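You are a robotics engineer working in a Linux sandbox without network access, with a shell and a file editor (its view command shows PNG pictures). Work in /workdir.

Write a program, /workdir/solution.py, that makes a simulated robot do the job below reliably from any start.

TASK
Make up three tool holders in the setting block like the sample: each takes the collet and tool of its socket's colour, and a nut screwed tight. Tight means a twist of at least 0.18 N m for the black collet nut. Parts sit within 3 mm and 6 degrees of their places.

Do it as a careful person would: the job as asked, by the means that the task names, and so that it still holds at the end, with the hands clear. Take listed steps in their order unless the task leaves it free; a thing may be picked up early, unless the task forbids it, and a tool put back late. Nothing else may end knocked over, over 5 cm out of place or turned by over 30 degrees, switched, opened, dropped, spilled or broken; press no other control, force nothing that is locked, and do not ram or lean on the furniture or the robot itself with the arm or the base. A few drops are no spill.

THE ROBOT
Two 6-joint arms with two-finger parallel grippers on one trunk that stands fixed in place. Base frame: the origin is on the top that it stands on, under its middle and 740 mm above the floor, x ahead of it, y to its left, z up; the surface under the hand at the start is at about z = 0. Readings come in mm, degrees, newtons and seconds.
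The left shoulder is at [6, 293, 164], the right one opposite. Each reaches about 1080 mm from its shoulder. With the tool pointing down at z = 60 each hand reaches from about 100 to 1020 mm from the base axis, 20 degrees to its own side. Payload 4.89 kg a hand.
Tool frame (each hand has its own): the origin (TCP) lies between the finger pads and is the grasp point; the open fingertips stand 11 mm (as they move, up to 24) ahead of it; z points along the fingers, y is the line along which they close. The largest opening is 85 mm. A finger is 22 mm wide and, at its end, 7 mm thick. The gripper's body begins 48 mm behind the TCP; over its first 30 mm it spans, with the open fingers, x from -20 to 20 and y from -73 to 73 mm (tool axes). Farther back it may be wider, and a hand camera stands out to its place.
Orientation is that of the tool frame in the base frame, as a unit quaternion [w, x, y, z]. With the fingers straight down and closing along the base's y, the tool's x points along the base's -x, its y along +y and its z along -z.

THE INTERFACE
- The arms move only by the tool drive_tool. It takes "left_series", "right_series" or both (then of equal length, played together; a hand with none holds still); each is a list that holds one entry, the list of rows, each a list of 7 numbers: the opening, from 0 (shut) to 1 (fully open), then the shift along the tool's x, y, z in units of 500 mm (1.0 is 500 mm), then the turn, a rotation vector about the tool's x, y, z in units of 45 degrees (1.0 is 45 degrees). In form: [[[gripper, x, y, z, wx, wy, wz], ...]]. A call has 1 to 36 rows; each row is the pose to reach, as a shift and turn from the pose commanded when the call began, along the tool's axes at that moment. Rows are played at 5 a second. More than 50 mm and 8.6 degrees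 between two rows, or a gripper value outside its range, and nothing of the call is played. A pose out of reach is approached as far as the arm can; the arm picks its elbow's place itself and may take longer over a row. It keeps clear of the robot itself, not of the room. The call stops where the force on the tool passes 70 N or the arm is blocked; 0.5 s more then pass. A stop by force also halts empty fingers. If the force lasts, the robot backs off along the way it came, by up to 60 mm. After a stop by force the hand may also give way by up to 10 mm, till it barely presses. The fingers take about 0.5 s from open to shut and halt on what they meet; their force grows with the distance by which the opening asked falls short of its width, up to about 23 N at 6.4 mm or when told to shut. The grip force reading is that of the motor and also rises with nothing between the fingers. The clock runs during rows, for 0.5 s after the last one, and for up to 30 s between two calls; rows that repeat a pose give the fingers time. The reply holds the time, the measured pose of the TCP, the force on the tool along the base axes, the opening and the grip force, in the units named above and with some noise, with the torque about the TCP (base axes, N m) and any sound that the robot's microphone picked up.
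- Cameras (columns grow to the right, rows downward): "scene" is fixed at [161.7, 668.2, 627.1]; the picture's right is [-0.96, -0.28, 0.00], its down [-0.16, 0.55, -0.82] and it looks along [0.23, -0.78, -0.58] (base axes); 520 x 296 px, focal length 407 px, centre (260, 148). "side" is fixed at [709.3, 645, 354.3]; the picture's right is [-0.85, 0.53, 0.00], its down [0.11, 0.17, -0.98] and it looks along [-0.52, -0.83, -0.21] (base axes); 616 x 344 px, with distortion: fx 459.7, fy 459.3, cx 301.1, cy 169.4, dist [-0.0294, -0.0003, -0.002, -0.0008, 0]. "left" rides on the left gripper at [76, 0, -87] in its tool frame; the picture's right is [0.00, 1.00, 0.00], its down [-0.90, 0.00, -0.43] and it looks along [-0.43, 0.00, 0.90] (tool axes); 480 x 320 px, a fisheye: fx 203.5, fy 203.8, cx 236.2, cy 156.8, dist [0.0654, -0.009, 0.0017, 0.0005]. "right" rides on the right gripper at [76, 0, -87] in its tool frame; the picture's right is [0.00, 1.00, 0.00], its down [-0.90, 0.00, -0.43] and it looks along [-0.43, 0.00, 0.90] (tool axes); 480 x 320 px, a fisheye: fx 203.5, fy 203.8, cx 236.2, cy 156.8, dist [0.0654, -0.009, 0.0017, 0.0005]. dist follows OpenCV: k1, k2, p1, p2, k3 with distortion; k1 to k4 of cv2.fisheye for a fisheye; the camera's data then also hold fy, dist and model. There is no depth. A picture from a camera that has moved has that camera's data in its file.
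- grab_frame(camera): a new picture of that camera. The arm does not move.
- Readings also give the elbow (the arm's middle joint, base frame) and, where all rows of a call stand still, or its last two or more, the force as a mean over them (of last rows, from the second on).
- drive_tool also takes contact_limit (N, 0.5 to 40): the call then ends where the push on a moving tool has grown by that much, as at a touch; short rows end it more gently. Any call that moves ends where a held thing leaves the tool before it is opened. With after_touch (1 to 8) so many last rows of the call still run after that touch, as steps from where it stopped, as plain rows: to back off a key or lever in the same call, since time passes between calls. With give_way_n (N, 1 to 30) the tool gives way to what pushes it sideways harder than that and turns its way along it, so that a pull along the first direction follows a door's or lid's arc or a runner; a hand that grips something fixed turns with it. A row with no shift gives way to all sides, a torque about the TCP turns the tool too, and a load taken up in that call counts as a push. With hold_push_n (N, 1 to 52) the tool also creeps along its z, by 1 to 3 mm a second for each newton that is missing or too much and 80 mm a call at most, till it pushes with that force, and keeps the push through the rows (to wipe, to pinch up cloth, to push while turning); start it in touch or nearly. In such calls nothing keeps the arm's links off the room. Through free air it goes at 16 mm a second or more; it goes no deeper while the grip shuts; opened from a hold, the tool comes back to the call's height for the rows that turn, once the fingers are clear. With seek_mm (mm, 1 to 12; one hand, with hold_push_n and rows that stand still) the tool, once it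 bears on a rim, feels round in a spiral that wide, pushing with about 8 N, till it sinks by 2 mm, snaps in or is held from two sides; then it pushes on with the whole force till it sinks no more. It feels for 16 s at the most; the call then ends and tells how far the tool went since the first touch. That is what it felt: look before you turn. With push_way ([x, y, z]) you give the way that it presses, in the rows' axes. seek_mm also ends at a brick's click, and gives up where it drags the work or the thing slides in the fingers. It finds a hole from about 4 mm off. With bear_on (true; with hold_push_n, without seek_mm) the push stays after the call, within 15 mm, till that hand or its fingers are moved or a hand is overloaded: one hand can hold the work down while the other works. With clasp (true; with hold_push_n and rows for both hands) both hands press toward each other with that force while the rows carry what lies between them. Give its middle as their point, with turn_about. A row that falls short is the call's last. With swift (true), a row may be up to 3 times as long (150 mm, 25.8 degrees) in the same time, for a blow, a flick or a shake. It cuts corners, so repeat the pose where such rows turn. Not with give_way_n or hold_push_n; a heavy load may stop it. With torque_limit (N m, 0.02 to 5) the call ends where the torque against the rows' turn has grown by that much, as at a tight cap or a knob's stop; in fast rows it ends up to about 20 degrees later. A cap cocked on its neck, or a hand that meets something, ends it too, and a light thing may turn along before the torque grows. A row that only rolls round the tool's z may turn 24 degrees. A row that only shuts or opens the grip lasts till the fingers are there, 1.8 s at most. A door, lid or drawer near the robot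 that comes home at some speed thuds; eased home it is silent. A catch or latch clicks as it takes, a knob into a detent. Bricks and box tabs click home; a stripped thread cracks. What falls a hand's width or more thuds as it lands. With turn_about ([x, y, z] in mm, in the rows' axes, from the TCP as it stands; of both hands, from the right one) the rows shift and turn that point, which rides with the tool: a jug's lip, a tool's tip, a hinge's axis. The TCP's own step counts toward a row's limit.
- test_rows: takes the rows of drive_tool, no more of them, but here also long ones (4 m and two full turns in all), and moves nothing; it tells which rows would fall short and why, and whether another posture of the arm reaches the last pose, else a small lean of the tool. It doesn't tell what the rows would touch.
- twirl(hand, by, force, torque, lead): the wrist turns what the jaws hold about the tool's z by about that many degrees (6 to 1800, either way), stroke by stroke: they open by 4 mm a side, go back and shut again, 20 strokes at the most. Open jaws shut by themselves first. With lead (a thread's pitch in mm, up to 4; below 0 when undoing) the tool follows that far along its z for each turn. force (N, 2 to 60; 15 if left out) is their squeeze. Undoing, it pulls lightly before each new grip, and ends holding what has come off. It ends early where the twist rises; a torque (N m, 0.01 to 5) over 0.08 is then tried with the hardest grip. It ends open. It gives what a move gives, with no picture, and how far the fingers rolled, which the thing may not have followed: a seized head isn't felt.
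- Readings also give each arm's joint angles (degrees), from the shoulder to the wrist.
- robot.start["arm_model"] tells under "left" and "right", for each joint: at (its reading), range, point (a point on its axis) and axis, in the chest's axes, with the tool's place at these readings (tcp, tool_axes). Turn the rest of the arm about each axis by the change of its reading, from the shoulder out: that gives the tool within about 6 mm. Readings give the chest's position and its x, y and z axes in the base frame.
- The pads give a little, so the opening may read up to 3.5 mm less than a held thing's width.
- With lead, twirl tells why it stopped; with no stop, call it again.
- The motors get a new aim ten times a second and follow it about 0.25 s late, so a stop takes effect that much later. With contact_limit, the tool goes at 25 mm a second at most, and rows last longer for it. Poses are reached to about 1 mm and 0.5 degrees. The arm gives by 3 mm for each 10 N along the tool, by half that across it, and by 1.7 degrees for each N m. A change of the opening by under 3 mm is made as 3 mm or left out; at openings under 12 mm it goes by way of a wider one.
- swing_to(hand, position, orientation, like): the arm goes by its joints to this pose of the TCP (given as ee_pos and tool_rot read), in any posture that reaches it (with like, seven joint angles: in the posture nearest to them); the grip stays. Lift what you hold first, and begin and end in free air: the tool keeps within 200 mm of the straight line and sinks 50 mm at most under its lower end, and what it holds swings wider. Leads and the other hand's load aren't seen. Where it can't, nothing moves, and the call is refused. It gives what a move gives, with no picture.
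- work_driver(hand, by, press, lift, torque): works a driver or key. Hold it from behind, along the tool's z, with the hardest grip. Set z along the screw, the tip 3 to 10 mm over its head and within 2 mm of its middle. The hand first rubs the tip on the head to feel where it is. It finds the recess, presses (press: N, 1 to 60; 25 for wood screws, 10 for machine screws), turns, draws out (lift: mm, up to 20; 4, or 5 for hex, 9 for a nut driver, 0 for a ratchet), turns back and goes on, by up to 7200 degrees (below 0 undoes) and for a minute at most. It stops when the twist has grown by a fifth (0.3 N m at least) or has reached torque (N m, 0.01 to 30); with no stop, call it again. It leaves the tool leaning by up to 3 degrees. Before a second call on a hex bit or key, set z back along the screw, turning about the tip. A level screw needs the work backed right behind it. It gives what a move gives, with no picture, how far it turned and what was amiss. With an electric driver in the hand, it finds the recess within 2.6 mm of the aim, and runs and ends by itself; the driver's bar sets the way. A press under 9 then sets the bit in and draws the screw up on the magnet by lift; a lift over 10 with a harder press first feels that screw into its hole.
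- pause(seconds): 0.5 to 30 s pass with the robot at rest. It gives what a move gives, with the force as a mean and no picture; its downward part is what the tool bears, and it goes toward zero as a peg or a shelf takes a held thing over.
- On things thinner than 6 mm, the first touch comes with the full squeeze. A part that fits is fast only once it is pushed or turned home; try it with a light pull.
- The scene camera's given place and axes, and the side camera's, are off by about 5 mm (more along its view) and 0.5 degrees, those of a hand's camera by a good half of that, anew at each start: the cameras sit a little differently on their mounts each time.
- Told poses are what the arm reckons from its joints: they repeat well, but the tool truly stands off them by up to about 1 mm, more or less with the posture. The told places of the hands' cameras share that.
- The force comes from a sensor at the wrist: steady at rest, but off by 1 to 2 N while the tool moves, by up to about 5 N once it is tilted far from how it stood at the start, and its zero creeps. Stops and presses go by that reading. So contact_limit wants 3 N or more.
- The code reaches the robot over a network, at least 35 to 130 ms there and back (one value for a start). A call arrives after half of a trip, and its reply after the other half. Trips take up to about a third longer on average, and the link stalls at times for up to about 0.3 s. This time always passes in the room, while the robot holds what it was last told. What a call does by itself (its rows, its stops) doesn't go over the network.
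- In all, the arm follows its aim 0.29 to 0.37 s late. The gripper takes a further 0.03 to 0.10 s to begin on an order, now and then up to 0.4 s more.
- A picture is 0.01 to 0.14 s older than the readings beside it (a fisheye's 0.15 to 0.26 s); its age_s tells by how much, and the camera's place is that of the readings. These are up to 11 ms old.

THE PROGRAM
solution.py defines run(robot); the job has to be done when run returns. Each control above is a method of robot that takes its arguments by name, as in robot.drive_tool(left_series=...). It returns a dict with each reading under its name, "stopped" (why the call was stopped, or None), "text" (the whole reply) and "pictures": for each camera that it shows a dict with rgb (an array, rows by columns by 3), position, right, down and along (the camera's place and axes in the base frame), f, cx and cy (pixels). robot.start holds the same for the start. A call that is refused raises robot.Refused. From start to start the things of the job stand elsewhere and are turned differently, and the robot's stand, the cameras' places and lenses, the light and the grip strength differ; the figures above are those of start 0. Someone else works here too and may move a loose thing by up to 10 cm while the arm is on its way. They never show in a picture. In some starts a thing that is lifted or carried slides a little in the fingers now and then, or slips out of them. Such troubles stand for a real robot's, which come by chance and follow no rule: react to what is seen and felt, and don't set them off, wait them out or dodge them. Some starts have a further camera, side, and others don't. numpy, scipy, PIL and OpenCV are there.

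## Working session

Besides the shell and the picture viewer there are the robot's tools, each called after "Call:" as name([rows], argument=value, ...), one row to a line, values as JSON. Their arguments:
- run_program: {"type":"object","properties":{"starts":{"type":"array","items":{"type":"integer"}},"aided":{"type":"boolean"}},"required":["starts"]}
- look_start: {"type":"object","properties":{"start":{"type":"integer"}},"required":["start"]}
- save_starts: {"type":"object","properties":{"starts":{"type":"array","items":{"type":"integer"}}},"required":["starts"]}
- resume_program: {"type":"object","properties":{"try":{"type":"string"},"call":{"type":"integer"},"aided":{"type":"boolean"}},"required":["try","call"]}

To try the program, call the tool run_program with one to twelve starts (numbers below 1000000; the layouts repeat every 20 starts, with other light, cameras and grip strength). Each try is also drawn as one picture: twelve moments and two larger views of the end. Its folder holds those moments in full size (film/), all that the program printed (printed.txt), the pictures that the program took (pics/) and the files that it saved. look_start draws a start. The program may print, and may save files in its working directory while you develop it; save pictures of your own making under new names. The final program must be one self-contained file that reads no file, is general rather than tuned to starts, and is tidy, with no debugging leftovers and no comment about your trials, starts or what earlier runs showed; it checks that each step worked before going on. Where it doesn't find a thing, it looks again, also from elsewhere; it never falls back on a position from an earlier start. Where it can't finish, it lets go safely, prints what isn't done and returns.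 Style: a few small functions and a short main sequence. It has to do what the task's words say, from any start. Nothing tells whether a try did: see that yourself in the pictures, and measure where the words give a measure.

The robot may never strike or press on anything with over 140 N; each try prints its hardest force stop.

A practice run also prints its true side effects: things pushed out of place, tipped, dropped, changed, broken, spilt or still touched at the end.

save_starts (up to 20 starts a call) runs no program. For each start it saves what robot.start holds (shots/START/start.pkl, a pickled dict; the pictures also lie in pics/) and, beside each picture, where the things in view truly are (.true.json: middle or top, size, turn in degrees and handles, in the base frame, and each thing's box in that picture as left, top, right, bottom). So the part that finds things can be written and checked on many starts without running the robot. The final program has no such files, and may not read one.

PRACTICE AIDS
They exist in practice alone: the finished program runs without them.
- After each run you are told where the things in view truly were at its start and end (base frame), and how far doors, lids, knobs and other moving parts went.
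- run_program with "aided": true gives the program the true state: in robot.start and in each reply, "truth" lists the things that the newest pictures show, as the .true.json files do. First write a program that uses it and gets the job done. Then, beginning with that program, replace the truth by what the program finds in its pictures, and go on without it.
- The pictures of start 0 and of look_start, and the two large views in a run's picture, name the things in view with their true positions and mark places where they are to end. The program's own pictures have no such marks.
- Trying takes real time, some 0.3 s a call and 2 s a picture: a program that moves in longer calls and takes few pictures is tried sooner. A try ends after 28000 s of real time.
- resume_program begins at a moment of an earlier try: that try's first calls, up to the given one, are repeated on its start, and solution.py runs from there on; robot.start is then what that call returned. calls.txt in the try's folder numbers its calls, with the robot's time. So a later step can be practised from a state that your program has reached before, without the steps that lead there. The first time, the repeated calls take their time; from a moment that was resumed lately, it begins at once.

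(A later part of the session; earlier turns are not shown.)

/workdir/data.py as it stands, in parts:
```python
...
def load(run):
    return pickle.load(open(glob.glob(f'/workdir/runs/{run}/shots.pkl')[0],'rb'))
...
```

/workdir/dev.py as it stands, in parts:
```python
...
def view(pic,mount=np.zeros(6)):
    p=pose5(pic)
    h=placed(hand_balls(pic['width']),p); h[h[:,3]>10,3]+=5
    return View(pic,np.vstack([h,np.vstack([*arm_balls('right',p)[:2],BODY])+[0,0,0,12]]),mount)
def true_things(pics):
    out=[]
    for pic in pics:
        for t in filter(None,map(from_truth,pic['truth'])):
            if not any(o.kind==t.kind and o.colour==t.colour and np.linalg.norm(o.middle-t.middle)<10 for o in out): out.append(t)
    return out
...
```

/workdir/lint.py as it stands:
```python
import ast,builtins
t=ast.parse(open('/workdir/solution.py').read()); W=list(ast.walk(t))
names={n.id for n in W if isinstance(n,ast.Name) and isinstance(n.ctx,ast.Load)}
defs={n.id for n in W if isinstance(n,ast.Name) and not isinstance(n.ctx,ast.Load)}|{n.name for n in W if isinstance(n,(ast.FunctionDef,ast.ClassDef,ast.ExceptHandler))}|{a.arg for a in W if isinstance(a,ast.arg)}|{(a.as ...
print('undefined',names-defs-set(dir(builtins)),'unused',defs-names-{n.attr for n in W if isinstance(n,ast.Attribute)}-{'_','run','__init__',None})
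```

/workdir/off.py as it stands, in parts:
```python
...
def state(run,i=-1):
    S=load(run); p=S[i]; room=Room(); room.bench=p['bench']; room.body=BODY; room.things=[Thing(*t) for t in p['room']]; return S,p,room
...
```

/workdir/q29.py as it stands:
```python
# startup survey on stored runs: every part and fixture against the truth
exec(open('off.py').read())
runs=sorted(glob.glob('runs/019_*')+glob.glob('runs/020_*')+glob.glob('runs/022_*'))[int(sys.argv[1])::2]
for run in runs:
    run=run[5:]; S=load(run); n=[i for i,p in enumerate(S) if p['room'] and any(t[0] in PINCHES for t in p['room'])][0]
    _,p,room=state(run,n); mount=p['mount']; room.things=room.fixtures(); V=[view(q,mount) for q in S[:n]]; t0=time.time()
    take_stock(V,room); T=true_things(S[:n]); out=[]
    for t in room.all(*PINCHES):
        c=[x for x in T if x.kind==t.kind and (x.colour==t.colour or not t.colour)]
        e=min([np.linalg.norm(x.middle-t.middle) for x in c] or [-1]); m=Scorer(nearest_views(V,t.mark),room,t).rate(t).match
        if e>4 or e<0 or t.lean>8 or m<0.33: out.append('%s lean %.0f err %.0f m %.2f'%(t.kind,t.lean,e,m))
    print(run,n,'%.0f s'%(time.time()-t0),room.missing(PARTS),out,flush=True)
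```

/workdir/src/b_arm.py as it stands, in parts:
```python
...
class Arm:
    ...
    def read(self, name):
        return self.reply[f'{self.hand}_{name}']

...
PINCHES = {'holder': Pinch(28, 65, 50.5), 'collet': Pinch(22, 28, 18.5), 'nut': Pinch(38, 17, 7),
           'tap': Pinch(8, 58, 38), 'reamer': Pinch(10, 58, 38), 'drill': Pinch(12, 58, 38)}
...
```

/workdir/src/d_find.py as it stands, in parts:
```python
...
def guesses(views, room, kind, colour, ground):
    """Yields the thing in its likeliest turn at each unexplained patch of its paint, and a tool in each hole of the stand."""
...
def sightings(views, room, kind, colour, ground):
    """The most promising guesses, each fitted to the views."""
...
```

```bash
cd /workdir; cat src/c_sight.py src/d_find.py
```

```text
# ---------------------------------------------------------------- pictures

# Brightness, red less green and blue less green, as logarithms relative to the bench: means, then spreads.
PAINTS = {
    'bench': (-0.08, 0.00, 0.00, 0.30, 0.03, 0.03), 'dark': (-0.80, 0.17, 0.15, 0.40, 0.05, 0.05),
    'grey': (0.10, 0.19, 0.14, 0.30, 0.04, 0.04), 'white': (0.60, 0.25, 0.08, 0.25, 0.04, 0.04),
    'steel': (0.05, 0.20, 0.11, 0.50, 0.05, 0.05), 'red': (-0.15, 0.95, 0.03, 0.35, 0.25, 0.10),
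    'blue': (-0.10, -0.18, 0.52, 0.35, 0.15, 0.12), 'yellow': (0.00, 0.37, -0.80, 0.40, 0.10, 0.25),
    'hollow': (-1.40, 0.20, 0.15, 0.40, 0.08, 0.08),
}
PALM_ROW, FAR = 272, 9999
PAINT_INDEX = {name: i for i, name in enumerate(PAINTS)}
MEANS, SPREADS = np.hsplit(np.array(list(PAINTS.values()), np.float32), 2)


def draw(canvas, pixels, value):
    cv2.fillConvexPoly(canvas, cv2.convexHull(np.round(pixels * 16).astype(np.int32)), value, shift=4)


class View:
    """A picture of the fisheye camera, with its colours taken relative to the bench's green."""

    def __init__(self, picture, robot_balls, mount):
        self.picture = picture
        self.focal, self.centre = np.array([picture['f'], picture['fy']]), np.array([picture['cx'], picture['cy']])
        self.remount(mount)
        logs = np.log(cv2.GaussianBlur(picture['rgb'], (0, 0), 0.6).astype(np.float32) + 10)
        rows, columns = np.indices(logs.shape[:2])
        self.depth = np.full(logs.shape[:2], FAR, np.float32)
        for ball in sorted(robot_balls, key=lambda ball: -np.linalg.norm(ball[:3] - self.position)):
            distance = np.linalg.norm(ball[:3] - self.position)
            if ball[3] < 0.8 * distance and (ball[:3] - self.position) @ self.axes[:, 2] > 0:
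                radius = round(1.08 * picture['f'] * np.arcsin((ball[3] + 1) / distance))
                cv2.circle(self.depth, tuple(self.project(ball[:3]).round().astype(int)), radius, distance, -1)
        self.depth[(rows > PALM_ROW) | (np.hypot(columns - picture['cx'], rows - picture['cy']) > 228)] = 0
        self.open = (self.depth == FAR).astype(np.uint8)
        green = (logs[..., 1] - logs[..., [0, 2]].mean(axis=2)) * self.open
        greenish = (green > 0.6 * np.percentile(green, 80)) & (logs[..., 1] > logs[..., [0, 2]].max(axis=2))
        logs -= np.median(logs[greenish], axis=0)
        self.colours = np.dstack([logs.mean(axis=2), logs[..., 0] - logs[..., 1], logs[..., 2] - logs[..., 1]])
        self.relief = -cv2.Laplacian(cv2.GaussianBlur(np.exp(self.colours[..., 0] / 2), (0, 0), 0.8), -1)
        self.paints = np.argmin([(((self.colours - m) / s) ** 2).sum(axis=2) for m, s in zip(MEANS[:-1], SPREADS)], axis=0)

    def remount(self, mount):
        """Corrects the told place of the camera by a shift and a turn along its own axes."""
        told = np.array([self.picture[name] for name in ('right', 'down', 'along')], float).T
        self.position = self.picture['position'] + told @ mount[:3]
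        self.axes = told @ Rotation.from_rotvec(mount[3:], degrees=True).as_matrix()

    def lens(self, angle):
        return 1 + np.polyval([*self.picture['dist'][::-1], 0], angle ** 2)

    def project(self, points):
        local = (points - self.position) @ self.axes
        off_axis = np.hypot(local[..., :1], local[..., 1:2]) + 1e-9
        angle = np.arctan2(off_axis, local[..., 2:])
        return local[..., :2] * angle * self.lens(angle) / off_axis * self.focal + self.centre

    def point(self, pixels, height):
        """Where the rays through these pixels come down to this height."""
        flat = (pixels - self.centre) / self.focal
        angle = bent = np.hypot(flat[..., :1], flat[..., 1:]) + 1e-9
        for _ in range(8):
            angle = bent / self.lens(angle)
        return self.hit(np.concatenate([flat / bent * np.sin(angle), np.cos(angle)], axis=-1) @ self.axes.T, height)

    def hit(self, rays, height):
        return self.position + rays * (height - self.position[2]) / np.minimum(rays[..., 2:], -1e-3)

    def shows(self, point):
        column, row = self.project(point).round().astype(int)
        return 3 < row < self.open.shape[0] - 3 and 0 < column < self.open.shape[1] and self.depth[row, column] > np.linalg.norm(point - self.position) + 30

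    def blobs(self, paint, known):
        """The middles of the patches of this paint that the known things do not account for."""
        covered = np.zeros_like(self.open)
        for thing in known:
            for piece in SHAPES[thing.kind]:
                if self.axes[:, 2] @ (thing.at(*piece.centre) - self.position) > 0 and (paint not in COLOURS or thing.paint(piece) == paint):
                    draw(covered, self.project(thing.foot + piece.corners @ thing.axes.T), 1)
        mask = (self.paints == PAINT_INDEX[paint]) & (self.open > cv2.dilate(covered, np.ones((3, 3))))
        _, _, stats, middles = cv2.connectedComponentsWithStats(cv2.medianBlur(mask.astype(np.uint8), 3 if paint in COLOURS else 5))
        return middles[1:][np.argsort(-stats[1:, cv2.CC_STAT_AREA])]


class Patch:
    """The part of a view round a thing, as a pinhole picture that scores any pose of that thing."""

    def __init__(self, view, room, thing, reach):
        self.position = view.position
        distance = np.linalg.norm(thing.middle - view.position)
        along = (thing.middle - view.position) / distance
        right = np.cross(view.axes[:, 1], along)
        right /= np.linalg.norm(right)
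        self.axes = np.c_[right, np.cross(along, right), along]
        half = (thing.radius + reach) / distance
        self.focal = min(3 * view.focal[0], 100 / half)
        self.centre = int(half * self.focal)
        grid = (np.indices((2 * self.centre + 1,) * 2)[::-1].transpose(1, 2, 0) - self.centre) / self.focal
        rays = along + grid @ self.axes[:, :2].T
        pixels = view.project(view.position + rays).astype(np.float32)
        self.colours, self.relief = (cv2.remap(image, pixels, None, cv2.INTER_CUBIC) for image in (view.colours, view.relief))
        depth = cv2.remap(view.depth, pixels, None, cv2.INTER_NEAREST)
        self.weight = (depth > distance + 30) * np.float32(view.focal[0] / self.focal) ** 2
        self.behind = np.where(room.on_bench(view.hit(rays, 0)), PAINT_INDEX['bench'], PAINT_INDEX['grey']).astype(np.uint8)
        self.behind[depth < FAR] = PAINT_INDEX['dark']
        for other in sorted((other for other in room.things if other is not thing), key=lambda other: other.foot[2]):
            for piece, outline in self.outlines(other, SHAPES[other.kind]):
                if other.paint(piece):
                    draw(self.behind, outline, PAINT_INDEX[other.paint(piece)])
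                if other.hides(piece, thing.mark, view.position):
                    draw(self.weight, outline, 0)
        self.gains = {}

    def outlines(self, thing, pieces):
        """Yields the pieces from back to front, each with its corners in the picture."""
        height = (self.position - thing.foot) @ thing.axes[:, 2]
        turned, shifted = thing.axes.T @ self.axes, (thing.foot - self.position) @ self.axes
        for piece in sorted(pieces, key=lambda piece: -abs(piece.centre[2] - height)):
            local = piece.corners @ turned + shifted
            if local[:, 2].min() > 5:
                yield piece, local[:, :2] / local[:, 2:] * self.focal + self.centre

    def gain(self, paint):
        """For each pixel, how much more it looks like this paint than like what is known to be behind."""
        if paint not in self.gains:
            mean, behind = MEANS[PAINT_INDEX[paint]], MEANS[self.behind]
            spread = SPREADS[PAINT_INDEX[paint]] ** 2 + SPREADS[self.behind] ** 2
            front, back = (np.sqrt(((self.colours - m) ** 2 / spread).sum(axis=2) + 0.1) for m in (mean, behind))
            brighter = np.clip((mean[0] - behind[..., 0]) / 0.7, -1, 1)
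            self.gains[paint] = self.weight * ((back - front) / (back + front) + 20 * brighter * self.relief)
        return self.gains[paint]

    def score(self, thing, pieces):
        """The gain of painting the thing into the picture, and the area over which it would be seen."""
        labels = np.zeros_like(self.behind)
        for piece, outline in self.outlines(thing, pieces):
            draw(labels, outline, PAINT_INDEX.get(thing.paint(piece), 0))
        gain = sum(self.gain(paint)[labels == PAINT_INDEX[paint]].sum() for paint in set(map(thing.paint, pieces)) if paint)
        return np.array([gain, self.weight[labels > 0].sum()])


# ---------------------------------------------------------------- fitting shapes to pictures

Fit = namedtuple('Fit', 'thing gain area match')


def freedoms(thing, across, height, lean=0):
    """Rows of (shift, turn) by which a thing at rest may differ from a guess."""
    rows = [[across, 0, 0, 0, 0, 0], [0, across, 0, 0, 0, 0], [0, 0, height, 0, 0, 0]]
    if thing.lying:
        rows += [[0, 0, 0, 0, 0, 25], [0, 0, 0, *np.cross(UP, thing.axes[:, 2]) * lean]]
    else:
        rows += [[0, 0, 0, lean, 0, 0], [0, 0, 0, 0, lean, 0]]
    if thing.kind not in ROUND:
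        rows.append([0, 0, 0, *40 * thing.axes[:, 2]])
    return np.array([row for row in rows if np.any(row)])


class Scorer:
    """Rates poses of a thing, near the one given, by how well they explain the views."""

    def __init__(self, views, room, thing, reach=20):
        self.patches = [Patch(view, room, thing, reach) for view in views]
        self.pieces = [piece for piece in SHAPES[thing.kind] if thing.kind not in TOOLS.values()
                       or all(other.gap(np.array([[*thing.at(*piece.centre), 0]])) > 0 for other in room.things if other is not thing)]

    def rate(self, thing):
        gain, area = sum((patch.score(thing, self.pieces) for patch in self.patches), np.zeros(2))
        faint = thing.kind == 'reamer' and not thing.lying
        return Fit(thing, gain, area, gain / (area + 10) + 0.12 * (faint and gain > 0))

    def fit(self, thing, rows, rounds=2):
        def loss(amounts):
            return doubt * amounts @ amounts - self.rate(thing.shifted(amounts @ rows)).gain

        amounts, doubt = np.zeros(len(rows)), 1 + 0.005 * self.rate(thing).area
        for size in (0.5, 0.12)[:rounds]:
            simplex = amounts + np.vstack([np.zeros(len(rows)), size * np.eye(len(rows))])
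            amounts = minimize(loss, amounts, method='Nelder-Mead', options=dict(initial_simplex=simplex, xatol=size / 12, fatol=np.inf)).x
        return self.rate(thing.shifted(amounts @ rows))


# ---------------------------------------------------------------- finding things

FIXTURES = [('socket', colour) for colour in COLOURS] + [(kind, None) for kind in ('stand', 'rack', 'sample', 'can')]
PARTS = [name for colour in COLOURS for name in (('holder', None), ('collet', colour), (TOOLS[colour], colour), ('nut', None))]
STAND_HOLES = [(x, y, 4) for x in (-50, 0, 50) for y in (-25, 25)]
LEAST_MATCH, FAIR_MATCH = 0.16, 0.23


def rests(kind, colour):
    """The ways in which a thing can rest on level ground: for each lean, a list of it in all its turns."""
    leans = (0, *LYING.get(kind, ()), *[180] * (kind in ('holder', 'collet', 'nut')))
    return [[Thing(kind, np.zeros(3), turn('z', yaw) @ turn('y', lean), colour).resting_at(0)
             for yaw in range(0, 360 if lean % 180 or kind not in ROUND else 1, 15)] for lean in leans]


def merit(fit):
    """The gain, less a share for a thing that would have had to fall over."""
    return fit.gain * (0.8 if fit.thing.lean > 45 else 1)


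def nearest_views(views, point, count=4):
    return sorted((view for view in views if view.shows(point)), key=lambda view: np.linalg.norm(view.position - point))[:count]


def is_ground(room, point, height):
    probe = np.array([[*point[:2], height - 12, 10]])
    return room.on_bench(point, 50) and (height == 0 or any(thing.gap(probe) <= 0 for thing in room.fixtures()))


def guesses(views, room, kind, colour, ground):
    """Yields the thing in its likeliest turn at each unexplained patch of its paint, and a tool in each hole of the stand."""
    for group in rests(kind, colour):
        points = [view.point(pixel, ground + group[0].mark[2]) for view in views
                  for pixel in view.blobs(group[0].paint(SHAPES[kind][0]), room.things)[:10]]
        if group[0].lean > 135:
            points = [np.mean([other for other in points if np.linalg.norm(other - point) < 20], axis=0) for point in points]
        if kind in TOOLS.values() and not group[0].lying:
            points = [stand.at(*hole) + group[0].mark for stand in room.all('stand') for hole in STAND_HOLES] + points
        tried = []
        for point in points:
            if is_ground(room, point, ground) and all(np.linalg.norm(point - p) > 4 for p in tried) and len(near := nearest_views(views, point)) > 1:
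                tried.append(point)
                things = [replace(rest, foot=rest.foot + point - rest.mark) for rest in group]
                yield max(map(Scorer(near, room, things[0], 30).rate, things), key=lambda fit: fit.gain)


def sightings(views, room, kind, colour, ground):
    """The most promising guesses, each fitted to the views."""
    fits = []
    for guess in sorted(guesses(views, room, kind, colour, ground), key=lambda fit: -fit.gain)[:25]:
        thing = guess.thing
        if guess.match > -0.1 and not any(abs(fit.thing.lean - thing.lean) < 45 and fit.match > FAIR_MATCH and np.linalg.norm(fit.thing.mark - thing.mark) < 15 for fit in fits):
            fits.append(Scorer(nearest_views(views, thing.mark), room, thing).fit(thing, freedoms(thing, 8, 3), rounds=1))
    return [fit for fit in fits if fit.match > FAIR_MATCH]


def discover(views, room, names, ground=0):
    """Adds to the room those of the named things that it lacks and the views show, best seen first."""
    fits = [fit for name in dict.fromkeys(room.missing(names)) for fit in sightings(views, room, *name, ground)]
    for thing, gain, *_ in sorted(fits, key=merit, reverse=True):
        if thing.name in room.missing(names) and Scorer(nearest_views(views, thing.mark), room, thing).rate(thing).gain > 0.5 * gain:
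            room.things.append(thing)


def take_stock(views, room):
    """Forgets the loose parts that the views do not bear out, and finds the missing ones, also on top of things."""
    for part in room.loose():
        if Scorer(nearest_views(views, part.mark), room, part).rate(part).match < -0.2:
            room.things.remove(part)
    for ground in (0, 20, 41):
        discover(views, room, PARTS, ground)


def best_spin(scorer, thing):
    spins = [0] if thing.kind in ROUND else range(-80, 91, 10)
    return max((scorer.rate(thing.shifted(np.r_[0, 0, 0, spin * thing.axes[:, 2]])) for spin in spins), key=lambda fit: fit.gain).thing


def ground_under(room, part):
    """The height of the bench or of the floor of the stand's holes, if the part rests there; else None."""
    probe = np.array([[*part.middle[:2], 4, 0]])
    under = [thing.kind for thing in room.fixtures() if thing.gap(probe) <= 0]
    if part.bottom < 8 and under in ([], ['stand']):
        return 4 * len(under)
    return None


def fit_at_rest(scorer, room, guess):
    ground = ground_under(room, guess)
    guess = best_spin(scorer, guess if ground is None else guess.resting_at(ground))
    rocks = guess.lying and guess.kind not in ROUND
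    return scorer.fit(guess, freedoms(guess, 6, 3 * (ground is None or rocks), 3 * rocks))


def postures(scorer, part):
    """Yields the part as it is thought to lie, and in each way in which it could rest in that place."""
    yield part
    for group in rests(part.kind, part.colour):
        things = [replace(rest, foot=rest.foot + [*(part.mark - rest.mark)[:2], part.bottom]) for rest in group]
        best = max(map(scorer.rate, things), key=merit).thing
        yield from [best] + [best.shifted(np.array([0.0, 0, 0, 0, 0, 180]))] * bool(best.lying)


def fit_fallen(scorer, room, part):
    """Tries each way in which the part can rest on level ground, then lets it lean on something."""
    level = max((fit_at_rest(scorer, room, guess) for guess in postures(scorer, part)), key=merit)
    leaning = scorer.fit(level.thing, freedoms(level.thing, 6, 8, 20))
    return leaning if leaning.match > level.match + 0.1 and leaning.thing.bottom > -3 else level


def refit(views, room, part, fit=fit_at_rest):
    """Corrects the part's pose from close views."""
    found = fit(Scorer(views, room, part, 25), room, part)
    if found.match < LEAST_MATCH or Scorer(views[-1:], room, part).rate(found.thing).match < 0:
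        room.things.remove(part)
        raise Trouble(f'the {part.kind} is not where it was')
    part.foot, part.axes = found.thing.foot, found.thing.axes


def bench_bounds(views):
    """The least and greatest x and y of the green top."""
    points = []
    for view in views:
        green = cv2.erode((view.paints == PAINT_INDEX['bench']) * view.open, np.ones((3, 3)))
        _, labels, stats, _ = cv2.connectedComponentsWithStats(green)
        rows, columns = np.nonzero(labels == 1 + np.argmax(stats[1:, cv2.CC_STAT_AREA]))
        points.append(view.point(np.c_[columns, rows], 0)[:, :2])
    return np.percentile(np.vstack(points), [0.02, 99.98], axis=0)


def calibrate(views, sockets):
    """Gives how the camera sits on the hand, and the block as a list of things, from its keys in all views."""
    ends = max(itertools.combinations(sockets, 2), key=lambda pair: np.linalg.norm(pair[0].foot - pair[1].foot))
    along, middle = ends[1].foot - ends[0].foot, (ends[0].foot + ends[1].foot) / 2
    sockets = sorted(sockets, key=lambda socket: socket.foot @ along)

    def apply(x):
        for view in views:
            view.remount(x[:6])
        for i, socket in enumerate(sockets):
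            socket.axes = turn('z', heading(along) + x[8])
            socket.foot = np.r_[middle[:2] + x[6:8], 0] + (i - 1) * SOCKET_PITCH * socket.axes[:, 0]

    def misses(x):
        apply(x)
        return np.r_[np.ravel([view.project(socket.at(*key)) - pixel for view, socket, key, pixel in keys]) / 0.2, x[:3] / 3, x[3:6] / 0.3]

    x, keys = np.zeros(9), []
    apply(x)
    for view, socket in itertools.product(views, sockets):
        blobs = view.blobs(socket.colour, [])[:10]
        for key in (piece.centre for piece in SHAPES['socket'][:2]):
            if all(view.shows(socket.at(*key + [side, 0, 0])) for side in (-16, 0, 16)):
                keys += [(view, socket, key, pixel) for pixel in blobs if np.linalg.norm(pixel - view.project(socket.at(*key))) < 7]
    for loss in ('soft_l1', 'cauchy'):
        x = least_squares(misses, x, loss=loss).x
    apply(x)
    return x[:6], sockets + [Thing('tab', sockets[1].at(side, 0, 0), sockets[1].axes) for side in (-117, 117)]
```

```bash
cd /workdir; cat src/e_job.py; cat src/z_dev.py; cat build.sh
```

```text
# ---------------------------------------------------------------- looking

SURVEY = [(400, -100, 320, 0, 0), (500, -400, 320, 0, 0), (340, -400, 300, 0, 20), (230, -200, 300, 30, 20),
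          (230, 160, 320, 0, 0), (480, 190, 300, 0, 0)]
WIDER_SURVEY = [(300, -560, 260, -30, 15), (620, -480, 260, 0, 0), (640, -150, 260, 0, 0), (600, 150, 260, 20, 0),
                (420, 380, 260, 40, 0), (220, 330, 260, 40, 20), (200, 40, 260, 30, 30), (260, -220, 240, 60, 30)]
CAMERA = np.array([76.0, 0, -87])


class Eye:
    """The camera on the right hand."""

    def __init__(self, arm, room):
        self.arm, self.room, self.mount = arm, room, np.zeros(6)

    def look(self):
        arm = self.arm
        arm.rest()
        links = np.vstack([*arm_balls('right', arm.pose)[:2], self.room.body]) + [0, 0, 0, 12]
        hand = placed(hand_balls(arm.read('grip_width')), arm.pose)
        hand[hand[:, 3] > 10, 3] += 5
        return View(arm.robot.grab_frame(camera='right')['pictures']['right'], np.vstack([hand, links]), self.mount)

    def look_from(self, places):
        """A view from each place that the hand can get to; a place is a list of poses to choose from."""
        self.arm.opening = 85
        return [self.look() for poses in places if any(travel(self.arm, self.room, np.array(pose, float)) for pose in poses)]

    def survey(self, poses):
        return self.look_from([pose] for pose in poses)

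    def look_round(self, point, distance):
        """Slanting views of the point from three sides."""
        def poses(side):
            for swerve, slope, twist, farther in itertools.product((0, -30, 30, -60, 60, 180), (28, 45), (0, -60, 60), (0, 60)):
                camera = point + turn('z', side + swerve) @ turn('y', -slope) @ UP * (distance + farther)
                turns = [side + swerve + twist, 0]
                pose = np.r_[camera - frame([0, 0, 0, *turns])[1] @ CAMERA, turns]
                if self.room.clearance(pose, hand_balls(85)) > 12:
                    yield pose

        outward = heading(point - SHOULDERS['right']) - 20
        return self.look_from(itertools.islice(poses(outward + side), 6) for side in (110, 0, -110))


def find_fixtures(eye, room):
    """Finds the bench, the block and what else stands about, and the camera's mount; gives the views taken."""
    views = []
    for poses in (SURVEY, WIDER_SURVEY):
        views += eye.survey(poses)
        room.bench = bench_bounds(views)
        discover(views, room, FIXTURES)
        if len(room.all('socket')) == 3:
            break
    else:
        raise Trouble('the setting block is not to be seen')
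    for kind, distance in (('stand', 220), ('socket', 260)):
        if room.all(kind):
            views += eye.look_round(np.mean([thing.foot for thing in room.all(kind)], axis=0) + 45 * UP, distance)
    eye.mount, room.things = calibrate(views, room.all('socket'))
    discover(views, room, FIXTURES)
    return views


def find_parts(eye, room, views):
    """Takes stock from the views, and looks farther for as long as parts are missing."""
    take_stock(views, room)
    for poses in (SURVEY, WIDER_SURVEY):
        if room.missing(PARTS):
            views = views + eye.survey(poses)
            take_stock(views, room)


# ---------------------------------------------------------------- picking up

HOVER, NEAR, LIFT = 115, 55, 60


def turn_cost(arm, pose):
    return abs(wrapped(pose[3] - wrist_polar('right', pose)[2]) - wrapped(arm.pose[3] - wrist_polar('right', arm.pose)[2])) / 200


def grasp_clearance(room, part, grasp, opening):
    """The least room to spare while the hand comes in, shuts and lifts."""
    (pose, width), hand = grasp_pose(part, grasp), hand_balls(opening)
    spare = room.clearance(pose, hand, [part])
    later = [(backed(pose, HOVER), hand), (backed(pose, 30), hand), (pose, hand_balls(width)), (raised(pose, LIFT), hand_balls(width))]
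    return min([spare] + [room.clearance(*state, [part]) for state in later if spare > 0])


def clear_grasps(arm, room, part, variety):
    """The best grasps that leave room for the hand, those for fitting first, each with the opening for it."""
    def options(grasps):
        for cost, grasp in grasps:
            pose, width = grasp_pose(part, grasp)
            cost += turn_cost(arm, pose) + variety * chance.random()
            yield from ((cost + 0.2 * (18 - play), (grasp, width + play)) for play in (18, 8) if width + play <= 85)

    chance = np.random.default_rng(variety)
    ranked = [best_first(options(grasps(part)), lambda option: grasp_clearance(room, part, *option)) for grasps in (fitting_grasps, moving_grasps)]
    return [option for grasps in ranked for option in itertools.islice(grasps, 30)]


def can_deliver(arm, room, part, grasp, target):
    pose, width = grasp_pose(part, grasp)
    held, others = part.seen_from(*frame(pose)), replace(room, things=[thing for thing in room.things if thing is not part])
    return any(next(others.ways(raised(pose, LIFT), above, hand_with(width, held)), None)
               for above, _ in itertools.islice(put_options(arm, others, held, target), 3))


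def hover_over(arm, room, part, target, variety):
    """Takes the open hand over the part for the best grasp, if possible one that also suits the target."""
    options = clear_grasps(arm, room, part, variety)
    suitable = (option for option in options[:12] if target and option[0].fits and can_deliver(arm, room, part, option[0], target))
    for grasp, arm.opening in itertools.chain(suitable, options):
        pose, _ = grasp_pose(part, grasp)
        if travel(arm, room, backed(pose, HOVER), backed(pose, -8), raised(pose, LIFT)):
            return grasp
    raise Trouble(f'there is no clear grasp of the {part.kind}')


def approach(eye, part, target, variety):
    """Brings the hand close to the part, looking at it on the way, until the looks agree; gives the grasp."""
    def confirmed(views):
        before, _ = grasp_pose(part, grasp)
        refit(views, room, part)
        change = grasp_pose(part, grasp)[0] - before
        return np.linalg.norm(change[:3]) < 4 and abs(wrapped(change[3])) < 7

    arm, room = eye.arm, eye.room
    sides = eye.look_round(part.middle, 190) if part.lean > 8 or part.bottom > 6 else []
    if sides:
        refit(sides, room, part, fit_fallen)
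    for _ in range(4):
        grasp = hover_over(arm, room, part, target, variety)
        if confirmed(views := sides + [eye.look()]):
            arm.move(backed(grasp_pose(part, grasp)[0], NEAR))
            if confirmed(views + [eye.look()]):
                return grasp
    raise Trouble(f'the {part.kind} does not keep still')


def pick(eye, part, target, variety):
    """Lifts the part; says whether it is held in a way that allows fitting it."""
    arm, grasp = eye.arm, approach(eye, part, target, variety)
    pose, width = grasp_pose(part, grasp)
    eye.room.things.remove(part)
    arm.touch(pose, step=5)
    if np.linalg.norm(arm.pose[:3] - pose[:3]) > (6 if part.lying else 3):
        raise Trouble(f'the fingers met something on the way to the {part.kind}')
    if not (width - 3 if grasp.fits else 4) < arm.grip(0) < width + (3 if grasp.fits else 9):
        raise Trouble(f'the fingers missed the {part.kind}')
    arm.held = part.seen_from(*arm.measured())
    arm.held.foot[1] -= arm.held.at(0, 0, grasp.height)[1]
    arm.move(raised(arm.pose, LIFT), step=20)
    return grasp.fits


# ---------------------------------------------------------------- putting down

# The height of a fitted part's foot; above that: where it is let go of, has surely entered its hole, and is carried in.
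Seat = namedtuple('Seat', 'height release entered approach')
SEATS = {'holder': Seat(8, 1, 25, 64), 'collet': Seat(60, 6, 16, 44), 'nut': Seat(78, 0, 11, 86),
         'tap': Seat(60, 1, 27, 66), 'reamer': Seat(60, 1, 27, 66), 'drill': Seat(60, 1, 27, 66)}


def put_options(arm, room, held, target):
    """Yields the clear ways to put the held part in its place, each as the poses of approach and release."""
    seat, hand, options = SEATS[held.kind], hand_balls(PINCHES[held.kind].width + 12), []
    for yaw, cost in put_yaws(held, target):
        pose = put_pose(held, target, yaw)
        if abs(pose[4]) < MOST_TILT:
            options.append((cost + turn_cost(arm, pose), (raised(pose, seat.approach), raised(pose, seat.release))))
    return best_first(options, lambda poses: min(room.clearance(pose, hand) for pose in poses))


def insert(arm, pose):
    """Lowers the held part to the pose, feeling for the hole if it catches; says whether it went all the way."""
    seat = SEATS[arm.held.kind]
    arm.settle(raised(pose, arm.pose[2] - pose[2]))
    for _ in range(2):
        if not arm.touch(raised(arm.pose, pose[2] - arm.pose[2])) and arm.pose[2] > pose[2] + 1.5:
            arm.check_hold()
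            arm.seek()
        arm.check_hold()
        if arm.pose[2] - pose[2] + seat.release < seat.entered:
            return arm.pose[2] < pose[2] + 1.5
    raise Trouble(f'the {arm.held.kind} does not go in')


def let_go(arm, rise):
    arm.held = None
    arm.grip(min(85, arm.read('grip_width') + 12))
    arm.move(raised(arm.pose, rise))


def inspect(views, room, target):
    """Enters what stands in the target's place: as fitted if it is down in its seat, else as a loose part."""
    scorer = Scorer([view for view in views if view.shows(target.mark)], room, target)
    found = scorer.fit(best_spin(scorer, target), freedoms(target, 0, 6))
    spin = wrapped(heading(found.thing.axes[:, 0]) - heading(target.axes[:, 0]), 180)
    if found.match > LEAST_MATCH:
        seated = found.thing.foot[2] - target.foot[2] < (3 if target.kind == 'holder' else 7) and abs(spin) < 20
        room.things.append(target if seated else found.thing)
        room.fitted += [target] * bool(seated)


def put(eye, target):
    arm, room = eye.arm, eye.room
    _, pose = travel_to_any(arm, room, put_options(arm, room, arm.held, target))
    all_the_way = insert(arm, pose)
    let_go(arm, 70)
    if all_the_way and Scorer([eye.look()], room, target).rate(target).match > LEAST_MATCH:
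        room.things.append(target)
        room.fitted.append(target)
    else:
        inspect(eye.look_round(target.mark, 200), room, target)


def set_down(arm, room):
    """Puts the held part on a spot of the bench that leaves room to take it up again."""
    def clearance(poses):
        part = arm.held.carried(*frame(poses[1]))
        regrasp = grasp_pose(part, Grasp(part.length / 2, 0, 0, part.lean - 45 if part.lying else 0, 0, False))[0]
        if min(room.clearance(pose, hand_balls(85)) for pose in (poses[0], backed(regrasp, 20), backed(regrasp, HOVER))) < 10:
            return 0
        return min(thing.gap(placed(hand_with(85, arm.held), pose)) for thing in room.things for pose in (poses[1], regrasp))

    tilt = resting_tilt(arm.held)
    height = -arm.held.carried(*frame([0, 0, 0, 0, tilt])).bottom
    poses = [np.array([x, y, height, yaw, tilt]) for x in range(200, 600, 50) for y in range(-500, 250, 50) for yaw in range(0, 360, 60)]
    options = [(np.linalg.norm(pose[:2] - arm.pose[:2]) / 20 + turn_cost(arm, pose), (raised(pose, LIFT), pose)) for pose in poses]
    _, pose = travel_to_any(arm, room, best_first(options, clearance, 40))
    arm.touch(raised(pose, -4), step=4)
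    let_go(arm, LIFT)


def free_hand(arm, room):
    rise = LIFT * (arm.pose[2] < 150)
    if arm.held and arm.read('grip_width') > 3:
        arm.follow([raised(arm.pose, rise)])
        set_down(arm, room)
    else:
        let_go(arm, rise)


def recover(eye, target):
    """Frees the hand, then finds the parts anew."""
    arm, room = eye.arm, eye.room
    free_hand(arm, room)
    if room.missing(PARTS):
        place = np.r_[arm.pose[:2], 20]
        views = eye.look_round(place, 260)
        if np.linalg.norm(place - target.foot) < 130 and target.name in room.missing(PARTS):
            inspect(views, room, target)
        find_parts(eye, room, views)


def fetch(eye, target, variety):
    """Brings the best placed part to the target; if a loose neighbour hems it in, moves that aside instead."""
    arm, room = eye.arm, eye.room
    parts = [part for part in room.loose() if part.name == target.name]
    if not parts:
        raise Trouble(f'no {target.kind} is to be seen')
    part = min(parts, key=lambda part: np.linalg.norm(part.foot - target.foot) + 300 * part.lying)
    if not clear_grasps(arm, room, part, variety):
        for other in sorted(room.loose(), key=lambda other: other.gap(part.balls())):
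            if other is not part and other.gap(part.balls()) < 40 and clear_grasps(arm, room, other, variety):
                pick(eye, other, None, variety)
                return set_down(arm, room)
    if pick(eye, part, target, variety) and next(put_options(arm, room, arm.held, target), None):
        put(eye, target)
    else:
        set_down(arm, room)


def fit_part(eye, target):
    """Seats a part of the target's kind and colour; after a mishap it looks round and tries again."""
    for attempt in range(10):
        try:
            if attempt:
                recover(eye, target)
            if target not in eye.room.fitted:
                fetch(eye, target, attempt)
        except Trouble as trouble:
            print(f'Trying again: {trouble}')
        if target in eye.room.fitted:
            return
    raise Trouble(f'the {target.kind} could not be fitted')


# ---------------------------------------------------------------- tightening

TWIST, PITCH, THREAD_TURNS = 0.32, 1.5, 3


def tighten(arm, room, nut):
    """Screws the nut down until the wrist feels the twist; if that comes too early, backs it off and starts again."""
    arm.opening, turned = 52, 0
    above = np.r_[nut.at(0, 0, 120), 0, 0]
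    travel_to_any(arm, room, [(above, raised(above, -90))])
    for _ in range(6):
        grip = np.r_[nut.at(0, 0, 31 - PITCH * np.clip(turned / 360, 0, THREAD_TURNS)), arm.pose[3], 0]
        arm.move(grip, step=5, contact_limit=8)
        arm.settle(grip)
        turned += arm.twirl(600, lead=PITCH, torque=TWIST)
        felt = arm.reply['stopped'] or ''
        if 'torque' in felt or 'too hard' in felt:
            if turned > 180 * THREAD_TURNS:
                return arm.move(raised(arm.pose, 30), *sweep('right', raised(arm.pose, 30), above))
            turned += arm.twirl(-turned - 90, lead=-PITCH)
            arm.grip(52)
    raise Trouble('the nut does not get tight')


# ---------------------------------------------------------------- the job

PARKED = np.array([-105.0, 870, 350, 110, 0])


def park_left_arm(robot):
    arm = Arm(robot, 'left')
    arm.move(*sweep('left', arm.pose, PARKED))
    return np.vstack(arm_balls('left', PARKED)[:2])


def plan(sockets):
    """The places to fill, in order; holders and collets go in first, while no tool stands in the hand's way."""
    def place(kind, socket):
        return Thing(kind, socket.at(0, 0, SEATS[kind].height), socket.axes, None if kind in ('holder', 'nut') else socket.colour)

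    sockets = sorted(sockets, key=lambda socket: COLOURS.index(socket.colour))
    return ([place(kind, socket) for kind in ('holder', 'collet') for socket in sockets]
            + [place(kind, socket) for socket in sockets for kind in (TOOLS[socket.colour], 'nut')])


def give_up(arm, room, reason, left):
    print(f'Not done, as {reason}. Still to fit or tighten:', ', '.join(' '.join(filter(None, name[::-1])) for name in left))
    try:
        free_hand(arm, room)
    except Trouble as trouble:
        print(f'The hand could not be freed: {trouble}')


def run(robot):
    arm, room, left = Arm(robot, 'right'), Room(), list(PARTS)
    eye = Eye(arm, room)
    try:
        room.body = np.vstack([MAST, park_left_arm(robot)])
        find_parts(eye, room, find_fixtures(eye, room))
        for target in plan(room.all('socket')):
            fit_part(eye, target)
            if target.kind == 'nut':
                tighten(arm, room, target)
            left.remove(target.name)
        print('All three tool holders are made up and tight.')
    except (Trouble, robot.Refused) as trouble:
        give_up(arm, room, trouble, left)


# ================================================================ development only
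import pickle, sys, time, traceback
np.set_printoptions(suppress=True, linewidth=200, formatter={'float_kind': lambda x: '%.1f' % x})
SHOTS, OPT = [], dict(twirl=True, kinds=None, drop=0, drop_kinds=None, tilt=(0, 40))
#OPT
def log(*a): print(*[round(float(x), 2) if isinstance(x, (float, np.floating)) else x for x in a])
def truth_of(t):
    key = {'holder': 'tool holder', 'collet': '%s collet' % t.colour, 'nut': 'nut'}.get(t.kind, t.kind)
    c = [x for x in LAST.get('truth') or [] if key in x['name']]
    if not c: return ''
    x = min(c, key=lambda x: np.linalg.norm(x['centre'] - t.middle))
    return ' [err %s true tilt %s yaw %s]' % (t.middle - x['centre'], x['tilt'], x['yaw'])
def desc(t): return '%s%s %s lean %.0f hd %.0f' % (t.kind, '/' + t.colour if t.colour else '', t.foot, t.lean, heading(t.axes[:, 2 if t.lying else 0]))
def hook(owner, name):
    def deco(f):
        old = getattr(owner, name) if owner else globals()[name]
        new = lambda *a, **k: f(old, *a, **k)
        setattr(owner, name, new) if owner else globals().__setitem__(name, new)
    return deco
@hook(Eye, 'look')
def _(old, self):
    aim = self.arm.aim[0]; v = old(self); LAST['drift'] = max(LAST.get('drift', 0), np.linalg.norm(aim - self.arm.aim[0])); fr = sys._getframe(2)
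    SHOTS.append(dict(v.picture, tag=fr.f_code.co_name, truth=LAST.get('truth'), pose=self.arm.measured(), width=self.arm.read('grip_width'), clock=self.arm.reply['clock'], mount=self.mount,
                      room=[(t.kind, t.foot.copy(), t.axes.copy(), t.colour) for t in self.room.things], bench=self.room.bench, fitted=len(self.room.fitted), call=LAST['calls'],
                      held=self.arm.held and (self.arm.held.kind, self.arm.held.foot.copy(), self.arm.held.axes.copy(), self.arm.held.colour)))
    return v
@hook(None, 'refit')
def _(old, views, room, part, *a):
    t = time.time(); r = old(views, room, part, *a)
    log('   refit #%d' % (len(SHOTS) - 1), desc(part), 'm', Scorer(views[-1:], room, part).rate(part).match, truth_of(part), 'real %.0f' % (time.time() - t)); return r
@hook(None, 'hover_over')
def _(old, arm, room, part, *a):
    t = time.time(); g = old(arm, room, part, *a); log('PICK', desc(part), grasp_pose(part, g)[0], 'fits' if g.fits else 'MOVING %s' % np.array(g[:5], float), 'open', arm.opening, 't', arm.reply['clock'], 'real %.0f' % (time.time() - t)); return g
@hook(None, 'take_stock')
def _(old, views, room):
    before = list(room.things); t = time.time(); old(views, room)
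    log('STOCK #%d' % (len(SHOTS) - 1), len(views), 'views, real %.0f' % (time.time() - t), 'gone', [desc(t) for t in before if t not in room.things], 'missing', room.missing(PARTS))
    for t in room.things:
        if t not in before: log('     new', desc(t), Scorer(nearest_views(views, t.mark), room, t).rate(t).match)
@hook(None, 'find_fixtures')
def _(old, eye, room):
    v = old(eye, room); log('FIX', len(v), eye.mount, room.bench.ravel(), [desc(t) for t in room.things]); return v
@hook(None, 'insert')
def _(old, arm, pose):
    log('   insert', arm.held.kind, pose, 'call', LAST['calls']); r = old(arm, pose); log('      in', r, arm.pose - pose); return r
@hook(None, 'set_down')
def _(old, arm, room):
    old(arm, room); log('   SET DOWN at', arm.pose)
@hook(None, 'inspect')
def _(old, views, room, target):
    sc = Scorer([view for view in views if view.shows(target.mark)], room, target); f = sc.fit(best_spin(sc, target), freedoms(target, 0, 6)); old(views, room, target)
    log('   inspect #%d' % (len(SHOTS) - 1), target in room.fitted, desc(f.thing), 'm', f.match, truth_of(f.thing))
@hook(Arm, 'drive')
def _(old, self, poses, **k):
    ok = old(self, poses, **k)
    if not ok: log('   STOP', (self.reply['stopped'] or 'short').split('): ')[-1][:40], 'at', self.pose, 'aim', poses[-1], 'F', np.array(self.read('wrist_force')), 'w', self.read('grip_width'), 't', self.reply['clock'], 'call', LAST['calls'])
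    return ok
@hook(None, 'tighten')
def _(old, *a):
    if OPT['twirl']: old(*a)
@hook(None, 'plan')
def _(old, sockets):
    return [t for t in old(sockets) if not OPT['kinds'] or t.kind in OPT['kinds']]
DROPPED = []
@hook(None, 'put')
def _(old, eye, target):
    arm, rng = eye.arm, LAST['rng']
    if target not in DROPPED and (not OPT['drop_kinds'] or target.kind in OPT['drop_kinds']):
        DROPPED.append(target)
        if rng.random() < OPT['drop']:
            if rng.random() < 0.4:
                above, _ = next(put_options(arm, eye.room, arm.held, target)); legs = next(eye.room.ways(arm.pose, above, hand_with(0, arm.held)), [])
                way = spaced([arm.pose, *itertools.chain(*legs)], 20); arm.move(*way[:rng.integers(1, len(way) + 1)])
            p = arm.pose + [0, 0, 0, 0, rng.uniform(*OPT['tilt']) * rng.choice([-1, 1])]
            if eye.room.clearance(p, hand_with(0, arm.held)) > 3 and arm.reaches([p]): arm.move(p)
            arm.grip(arm.read('grip_width') + 8); arm.held = None; log('DROP', target.kind, arm.pose); arm.follow([raised(arm.pose, 30)]); arm.opening = 0
            raise Trouble('dropped on purpose')
    return old(eye, target)
LAST = {'calls': 0}
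class Spy:
    def __init__(self, robot): self.robot = robot
    def __getattr__(self, name):
        if name in ('drive_tool', 'pause', 'test_rows'): LAST['calls'] += 1
        return getattr(self.robot, name)
    def grab_frame(self, **k):
        LAST['calls'] += 1; r = self.robot.grab_frame(**k); LAST['truth'] = r.get('truth'); return r
    def twirl(self, **k):
        LAST['calls'] += 1; r = self.robot.twirl(**k); log('   TWIRL', r['stopped'], r['fingers rolled'], r['strokes'], r['right_ee_pos']); return r
@hook(None, 'run')
def _(old, robot):
    t = time.time(); LAST['rng'] = np.random.default_rng(int(robot.start['pictures']['scene']['rgb'].sum()))
    out, sys.stdout = sys.stdout, open('log.txt', 'w', buffering=1)
    try: old(Spy(robot))
    except Exception: print('CRASH', traceback.format_exc())
    finally:
        pickle.dump(SHOTS, open('shots.pkl', 'wb'))
        sys.stdout = out
        L = list(open('log.txt'))
        print(sum(l.startswith('Trying') for l in L), 'retries', ''.join(l[:110].rstrip() + ' ' for l in L if l.startswith(('Not', 'All', 'CRASH'))), 'drift %.1f' % LAST.get('drift', 0), 'real %.0f' % (time.time() - t))
#!/bin/bash
# ./build.sh final | ./build.sh "OPT.update(...)"
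cd /workdir/src
if [ "$1" = final ]; then cat a_shapes.py b_arm.py c_sight.py d_find.py e_job.py > ../solution.py
else cat a_shapes.py b_arm.py c_sight.py d_find.py e_job.py > ../solution.py; python -c "
import sys; open('../solution.py','a').write(open('z_dev.py').read().replace('#OPT',sys.argv[1]))" "$1"; fi
python -m py_compile ../solution.py && wc -l ../solution.py
```

```bash
cd /workdir; ps aux | grep q29 | head; cat /tmp/a0 /tmp/a1 | grep 022; cat off.py; cat res.py; cat show.py
```

```text
agent     6106  0.0  0.0   4320  2636 ?        S    14:36   0:00 grep q29
exec(open('dev.py').read()); exec(open('src/e_job.py').read())
np.set_printoptions(suppress=True,precision=1,linewidth=200)
def state(run,i=-1):
    S=load(run); p=S[i]; room=Room(); room.bench=p['bench']; room.body=BODY; room.things=[Thing(*t) for t in p['room']]; return S,p,room
class FakeArm:
    def __init__(s,pose): s.pose=pose; s.opening=85; s.held=None
def fake(pose):
    arm=FakeArm(np.array(pose,float)); arm.reaches=lambda poses:True
    def move(*a,**k): arm.pose=a[-1]
    arm.move=arm.touch=move; arm.grip=lambda *a:0; arm.read=lambda n:10
    return arm
def parts_of(pose,hand,room,but=()):
    inner,outer,j=arm_balls('right',pose); h=placed(hand,pose); whole=np.vstack([h,inner[7:],outer])
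    near=np.vstack([h,outer+[0,0,0,15]])
    return np.array([j,ball_gap(h,inner)-30,ball_gap(outer[9:],inner[:15])-35,ball_gap(whole,room.body)-15,(h[:,2]-h[:,3]).min()+1.5]).round(),sorted((round(t.gap(near)),t.kind) for t in room.things if t not in but)[:2]
import sys,glob,re
for d in sorted(glob.glob('runs/%s_*'%sys.argv[1])):
    try: L=open(d+'/log.txt').read().split('\n')
    except Exception: print(d,'no log'); continue
    print('==',d[5:],sum('TWIRL' in l and 'torque' in l for l in L),'tight',sum('STOP it sank' in l for l in L),'seeks')
    for l in L:
        if l.startswith(('Trying','Not','CRASH','The hand','DROP')) or 'Error' in l or (l.startswith('STOCK') and 'missing []' not in l): print('   ',l[:150])
exec(open('dev.py').read())
def show(items,scale=1.2,cols=3,half=None,out='v/a.png',kinds=None,mask=True,at=None,ahead=0):
    ims=[]
    for run,idx in items:
      S=load(run)
      for i in idx:
        p=S[i]; v=view(p,p['mount']); T=[Thing(*t) for t in S[min(i+ahead,len(S)-1)]['room'] if t[0] in (kinds or PINCHES)]
        T=[t for t in T if (t.middle-v.position)@v.axes[:,2]>0.3*np.linalg.norm(t.middle-v.position)]
        if p['held']: T.append(Thing(*p['held']).carried(*p['pose']))
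        print(run,i,p['tag'],pose5(p).round(1).tolist(),'w',p['width'],[(t['name'][-6:],t['centre'],t['yaw'],t['tilt']) for t in p['truth'] or [] if np.linalg.norm(t['centre']-p['pose'][0])<160 and t['tilt']])
        im=overlay(v,T,scale,(np.array(at,float) if at else p['pose'][0]+p['pose'][1][:,2]*80) if half else None,mask,half); cv2.putText(im,run[-3:]+'#'+str(i),(5,20),0,.6,(0,255,255),2); ims.append(im)
    sheet(ims,out,cols,1)
if __name__=='__main__': eval('show(%s)'%sys.argv[1])
```

```bash
cd /workdir; pkill -f q29.py; cat > q30.py <<'E'
exec(open('off.py').read())
for run in sys.argv[1:]:
    S=load(run); n=[i for i,p in enumerate(S) if p['room'] and any(t[0] in PINCHES for t in p['room'])][0]
    _,p,room=state(run,n); mount=p['mount']; room.things=[t for t in room.things if t.kind!='holder']; V=[view(q,mount) for q in S[:n]]; t0=time.time()
    T=true_things(S[:n]); print([(t.kind,t.middle,round(t.lean)) for t in T if t.kind=='holder'])
    for f in sightings(V,room,'holder',None,0): print(f.thing.middle,round(f.thing.lean),round(f.thing.bearing),'gain %.0f area %.0f match %.2f'%(f.gain,f.area,f.match))
    print('guesses')
    for f in sorted(guesses(V,room,'holder',None,0),key=lambda f:-f.gain)[:25]: print(f.thing.middle,round(f.thing.lean),round(f.thing.bearing),'gain %.0f area %.0f match %.2f'%(f.gain,f.area,f.match))
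E
python q30.py 020_start240 019_start220
```

```text
[('holder', array([ 158. , -120. ,   36.8]), 0), ('holder', array([212. , 118. ,  36.8]), 0), ('holder', array([423.8,  31.8,  20.9]), 67)]
[ 158.9 -120.4   37.8] 0 0 gain 2029 area 2801 match 0.72
[212.4 116.9  37.1] 0 0 gain 1019 area 1521 match 0.67
[ 158.6 -121.    45.6] 180 0 gain 713 area 1513 match 0.47
[429.   22.5  15.5] 73 140 gain 501 area 1905 match 0.26
[427.4  31.9  21.8] 94 158 gain 735 area 2069 match 0.35
[430.6  21.9  31.5] 0 0 gain 460 area 1983 match 0.23
[212.1 116.7  38.2] 0 0 gain 903 area 1491 match 0.60
[212.6 117.5  47.8] 180 0 gain 366 area 958 match 0.38
[436.8  24.2  37.4] 180 0 gain 409 area 1097 match 0.37
guesses
[ 160.5 -128.7   36.8] 0 0 gain 793 area 2772 match 0.29
[ 158.7 -112.    36.8] 0 0 gain 769 area 2776 match 0.28
[ 168.6 -117.6   36.8] 0 0 gain 616 area 2819 match 0.22
[210.7 110.1  36.8] 0 0 gain 426 area 1526 match 0.28
[ 160.5 -122.3   36.8] 180 0 gain 363 area 1449 match 0.25
[429.   14.9  20.8] 68 120 gain 334 area 1802 match 0.18
[424.3  13.2  20.8] 68 120 gain 327 area 1771 match 0.18
[430.3  21.6  21.3] 90 -90 gain 327 area 1758 match 0.18
[436.7  15.   20.8] 68 120 gain 315 area 1917 match 0.16
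[218.4 109.8  36.8] 0 0 gain 304 area 1544 match 0.20
[423.8  23.4  21.3] 90 -45 gain 296 area 2002 match 0.15
[438.6  17.8  21.3] 90 150 gain 267 area 2187 match 0.12
[ 169.2 -128.3   36.8] 0 0 gain 218 area 2803 match 0.08
[419.   20.8  21.3] 90 -45 gain 213 area 1934 match 0.11
[439.3  36.7  21.3] 90 165 gain 167 area 2018 match 0.08
[438.2  38.4  20.8] 68 180 gain 165 area 1902 match 0.09
[ 161.9 -134.3   36.8] 0 0 gain 138 area 2764 match 0.05
[417.2  11.4  36.8] 0 0 gain 98 area 2079 match 0.05
[ 161.2 -129.9   20.8] 68 120 gain 93 area 3194 match 0.03
[ 154.6 -110.7   20.8] 68 -105 gain 65 area 3173 match 0.02
[216.1 133.2  36.8] 0 0 gain 59 area 1386 match 0.04
[210.9 120.2  36.8] 180 0 gain 59 area 890 match 0.07
[426.1  41.7  20.8] 68 0 gain 47 area 1646 match 0.03
[425.5  11.3  36.8] 180 0 gain 36 area 1132 match 0.03
[ 159.3 -126.4   20.8] 68 105 gain 35 area 3133 match 0.01
[('holder', array([ 158. , -120. ,   36.8]), 0), ('holder', array([212. , 118. ,  36.8]), 0), ('holder', array([423.8,  31.8,  20.9]), 67)]
[ 156.7 -119.4   37.4] 0 0 gain 2120 area 3051 match 0.69
[421.7  32.   21. ] 68 -24 gain 1059 area 2534 match 0.42
[210.6 118.3  37.3] 0 0 gain 1135 area 1418 match 0.79
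[ 152.1 -118.1   40.6] 180 0 gain 467 area 1619 match 0.29
[210.5 118.6  48. ] 180 0 gain 458 area 904 match 0.50
[430.8  26.3  38. ] 180 0 gain 519 area 1179 match 0.44
[ 150.8 -106.3   26.3] 39 -85 gain 791 area 2863 match 0.28
guesses
[ 161.  -120.8   36.7] 0 0 gain 1160 area 3041 match 0.38
[ 157.3 -112.9   36.8] 0 0 gain 1034 area 3012 match 0.34
[425.5  28.6  20.8] 68 -30 gain 736 area 2498 match 0.29
[ 158.2 -127.4   36.8] 0 0 gain 716 area 3069 match 0.23
[425.3  30.1  21.3] 90 -30 gain 675 area 2488 match 0.27
[427.6  36.6  20.8] 68 -30 gain 603 area 2455 match 0.24
[420.9  26.5  21.3] 90 -30 gain 587 area 2427 match 0.24
[214.2 112.7  36.8] 0 0 gain 547 area 1433 match 0.38
[ 166.6 -116.8   36.8] 0 0 gain 520 area 3095 match 0.17
[427.8  35.2  21.3] 90 -15 gain 498 area 2499 match 0.20
[204.6 122.1  36.8] 0 0 gain 498 area 1365 match 0.36
[209.5 111.6  36.8] 0 0 gain 464 area 1405 match 0.33
[428.7  13.8  20.8] 68 105 gain 401 area 1927 match 0.21
[427.3  45.8  20.8] 68 -60 gain 369 area 2205 match 0.17
[428.3  23.2  21.3] 90 -90 gain 367 area 1837 match 0.20
[425.3  15.6  20.8] 68 120 gain 349 area 2011 match 0.17
[420.1  23.2  21.3] 90 -45 gain 339 area 2198 match 0.15
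[433.8  39.1  21.3] 90 150 gain 266 area 2303 match 0.11
[ 162.2 -130.6   36.8] 0 0 gain 234 area 3066 match 0.08
[ 157.4 -121.6   36.8] 180 0 gain 149 area 1576 match 0.09
[208.7 122.4  36.7] 180 0 gain 82 area 863 match 0.09
[418.1  13.7  36.8] 0 0 gain 79 area 2417 match 0.03
[426.7  41.7  36.8] 180 0 gain 48 area 1123 match 0.04
[ 139.7 -105.6   20.8] 68 -45 gain 47 area 2986 match 0.02
[ 158.7 -126.5   20.8] 68 120 gain 30 area 3377 match 0.01
```

```bash
cd /workdir; ./build.sh "OPT.update(twirl=False, drop=0.4)"; python lint.py | tail -5
```

```text
1340 ../solution.py
undefined set() unused {'__getattr__'}
```

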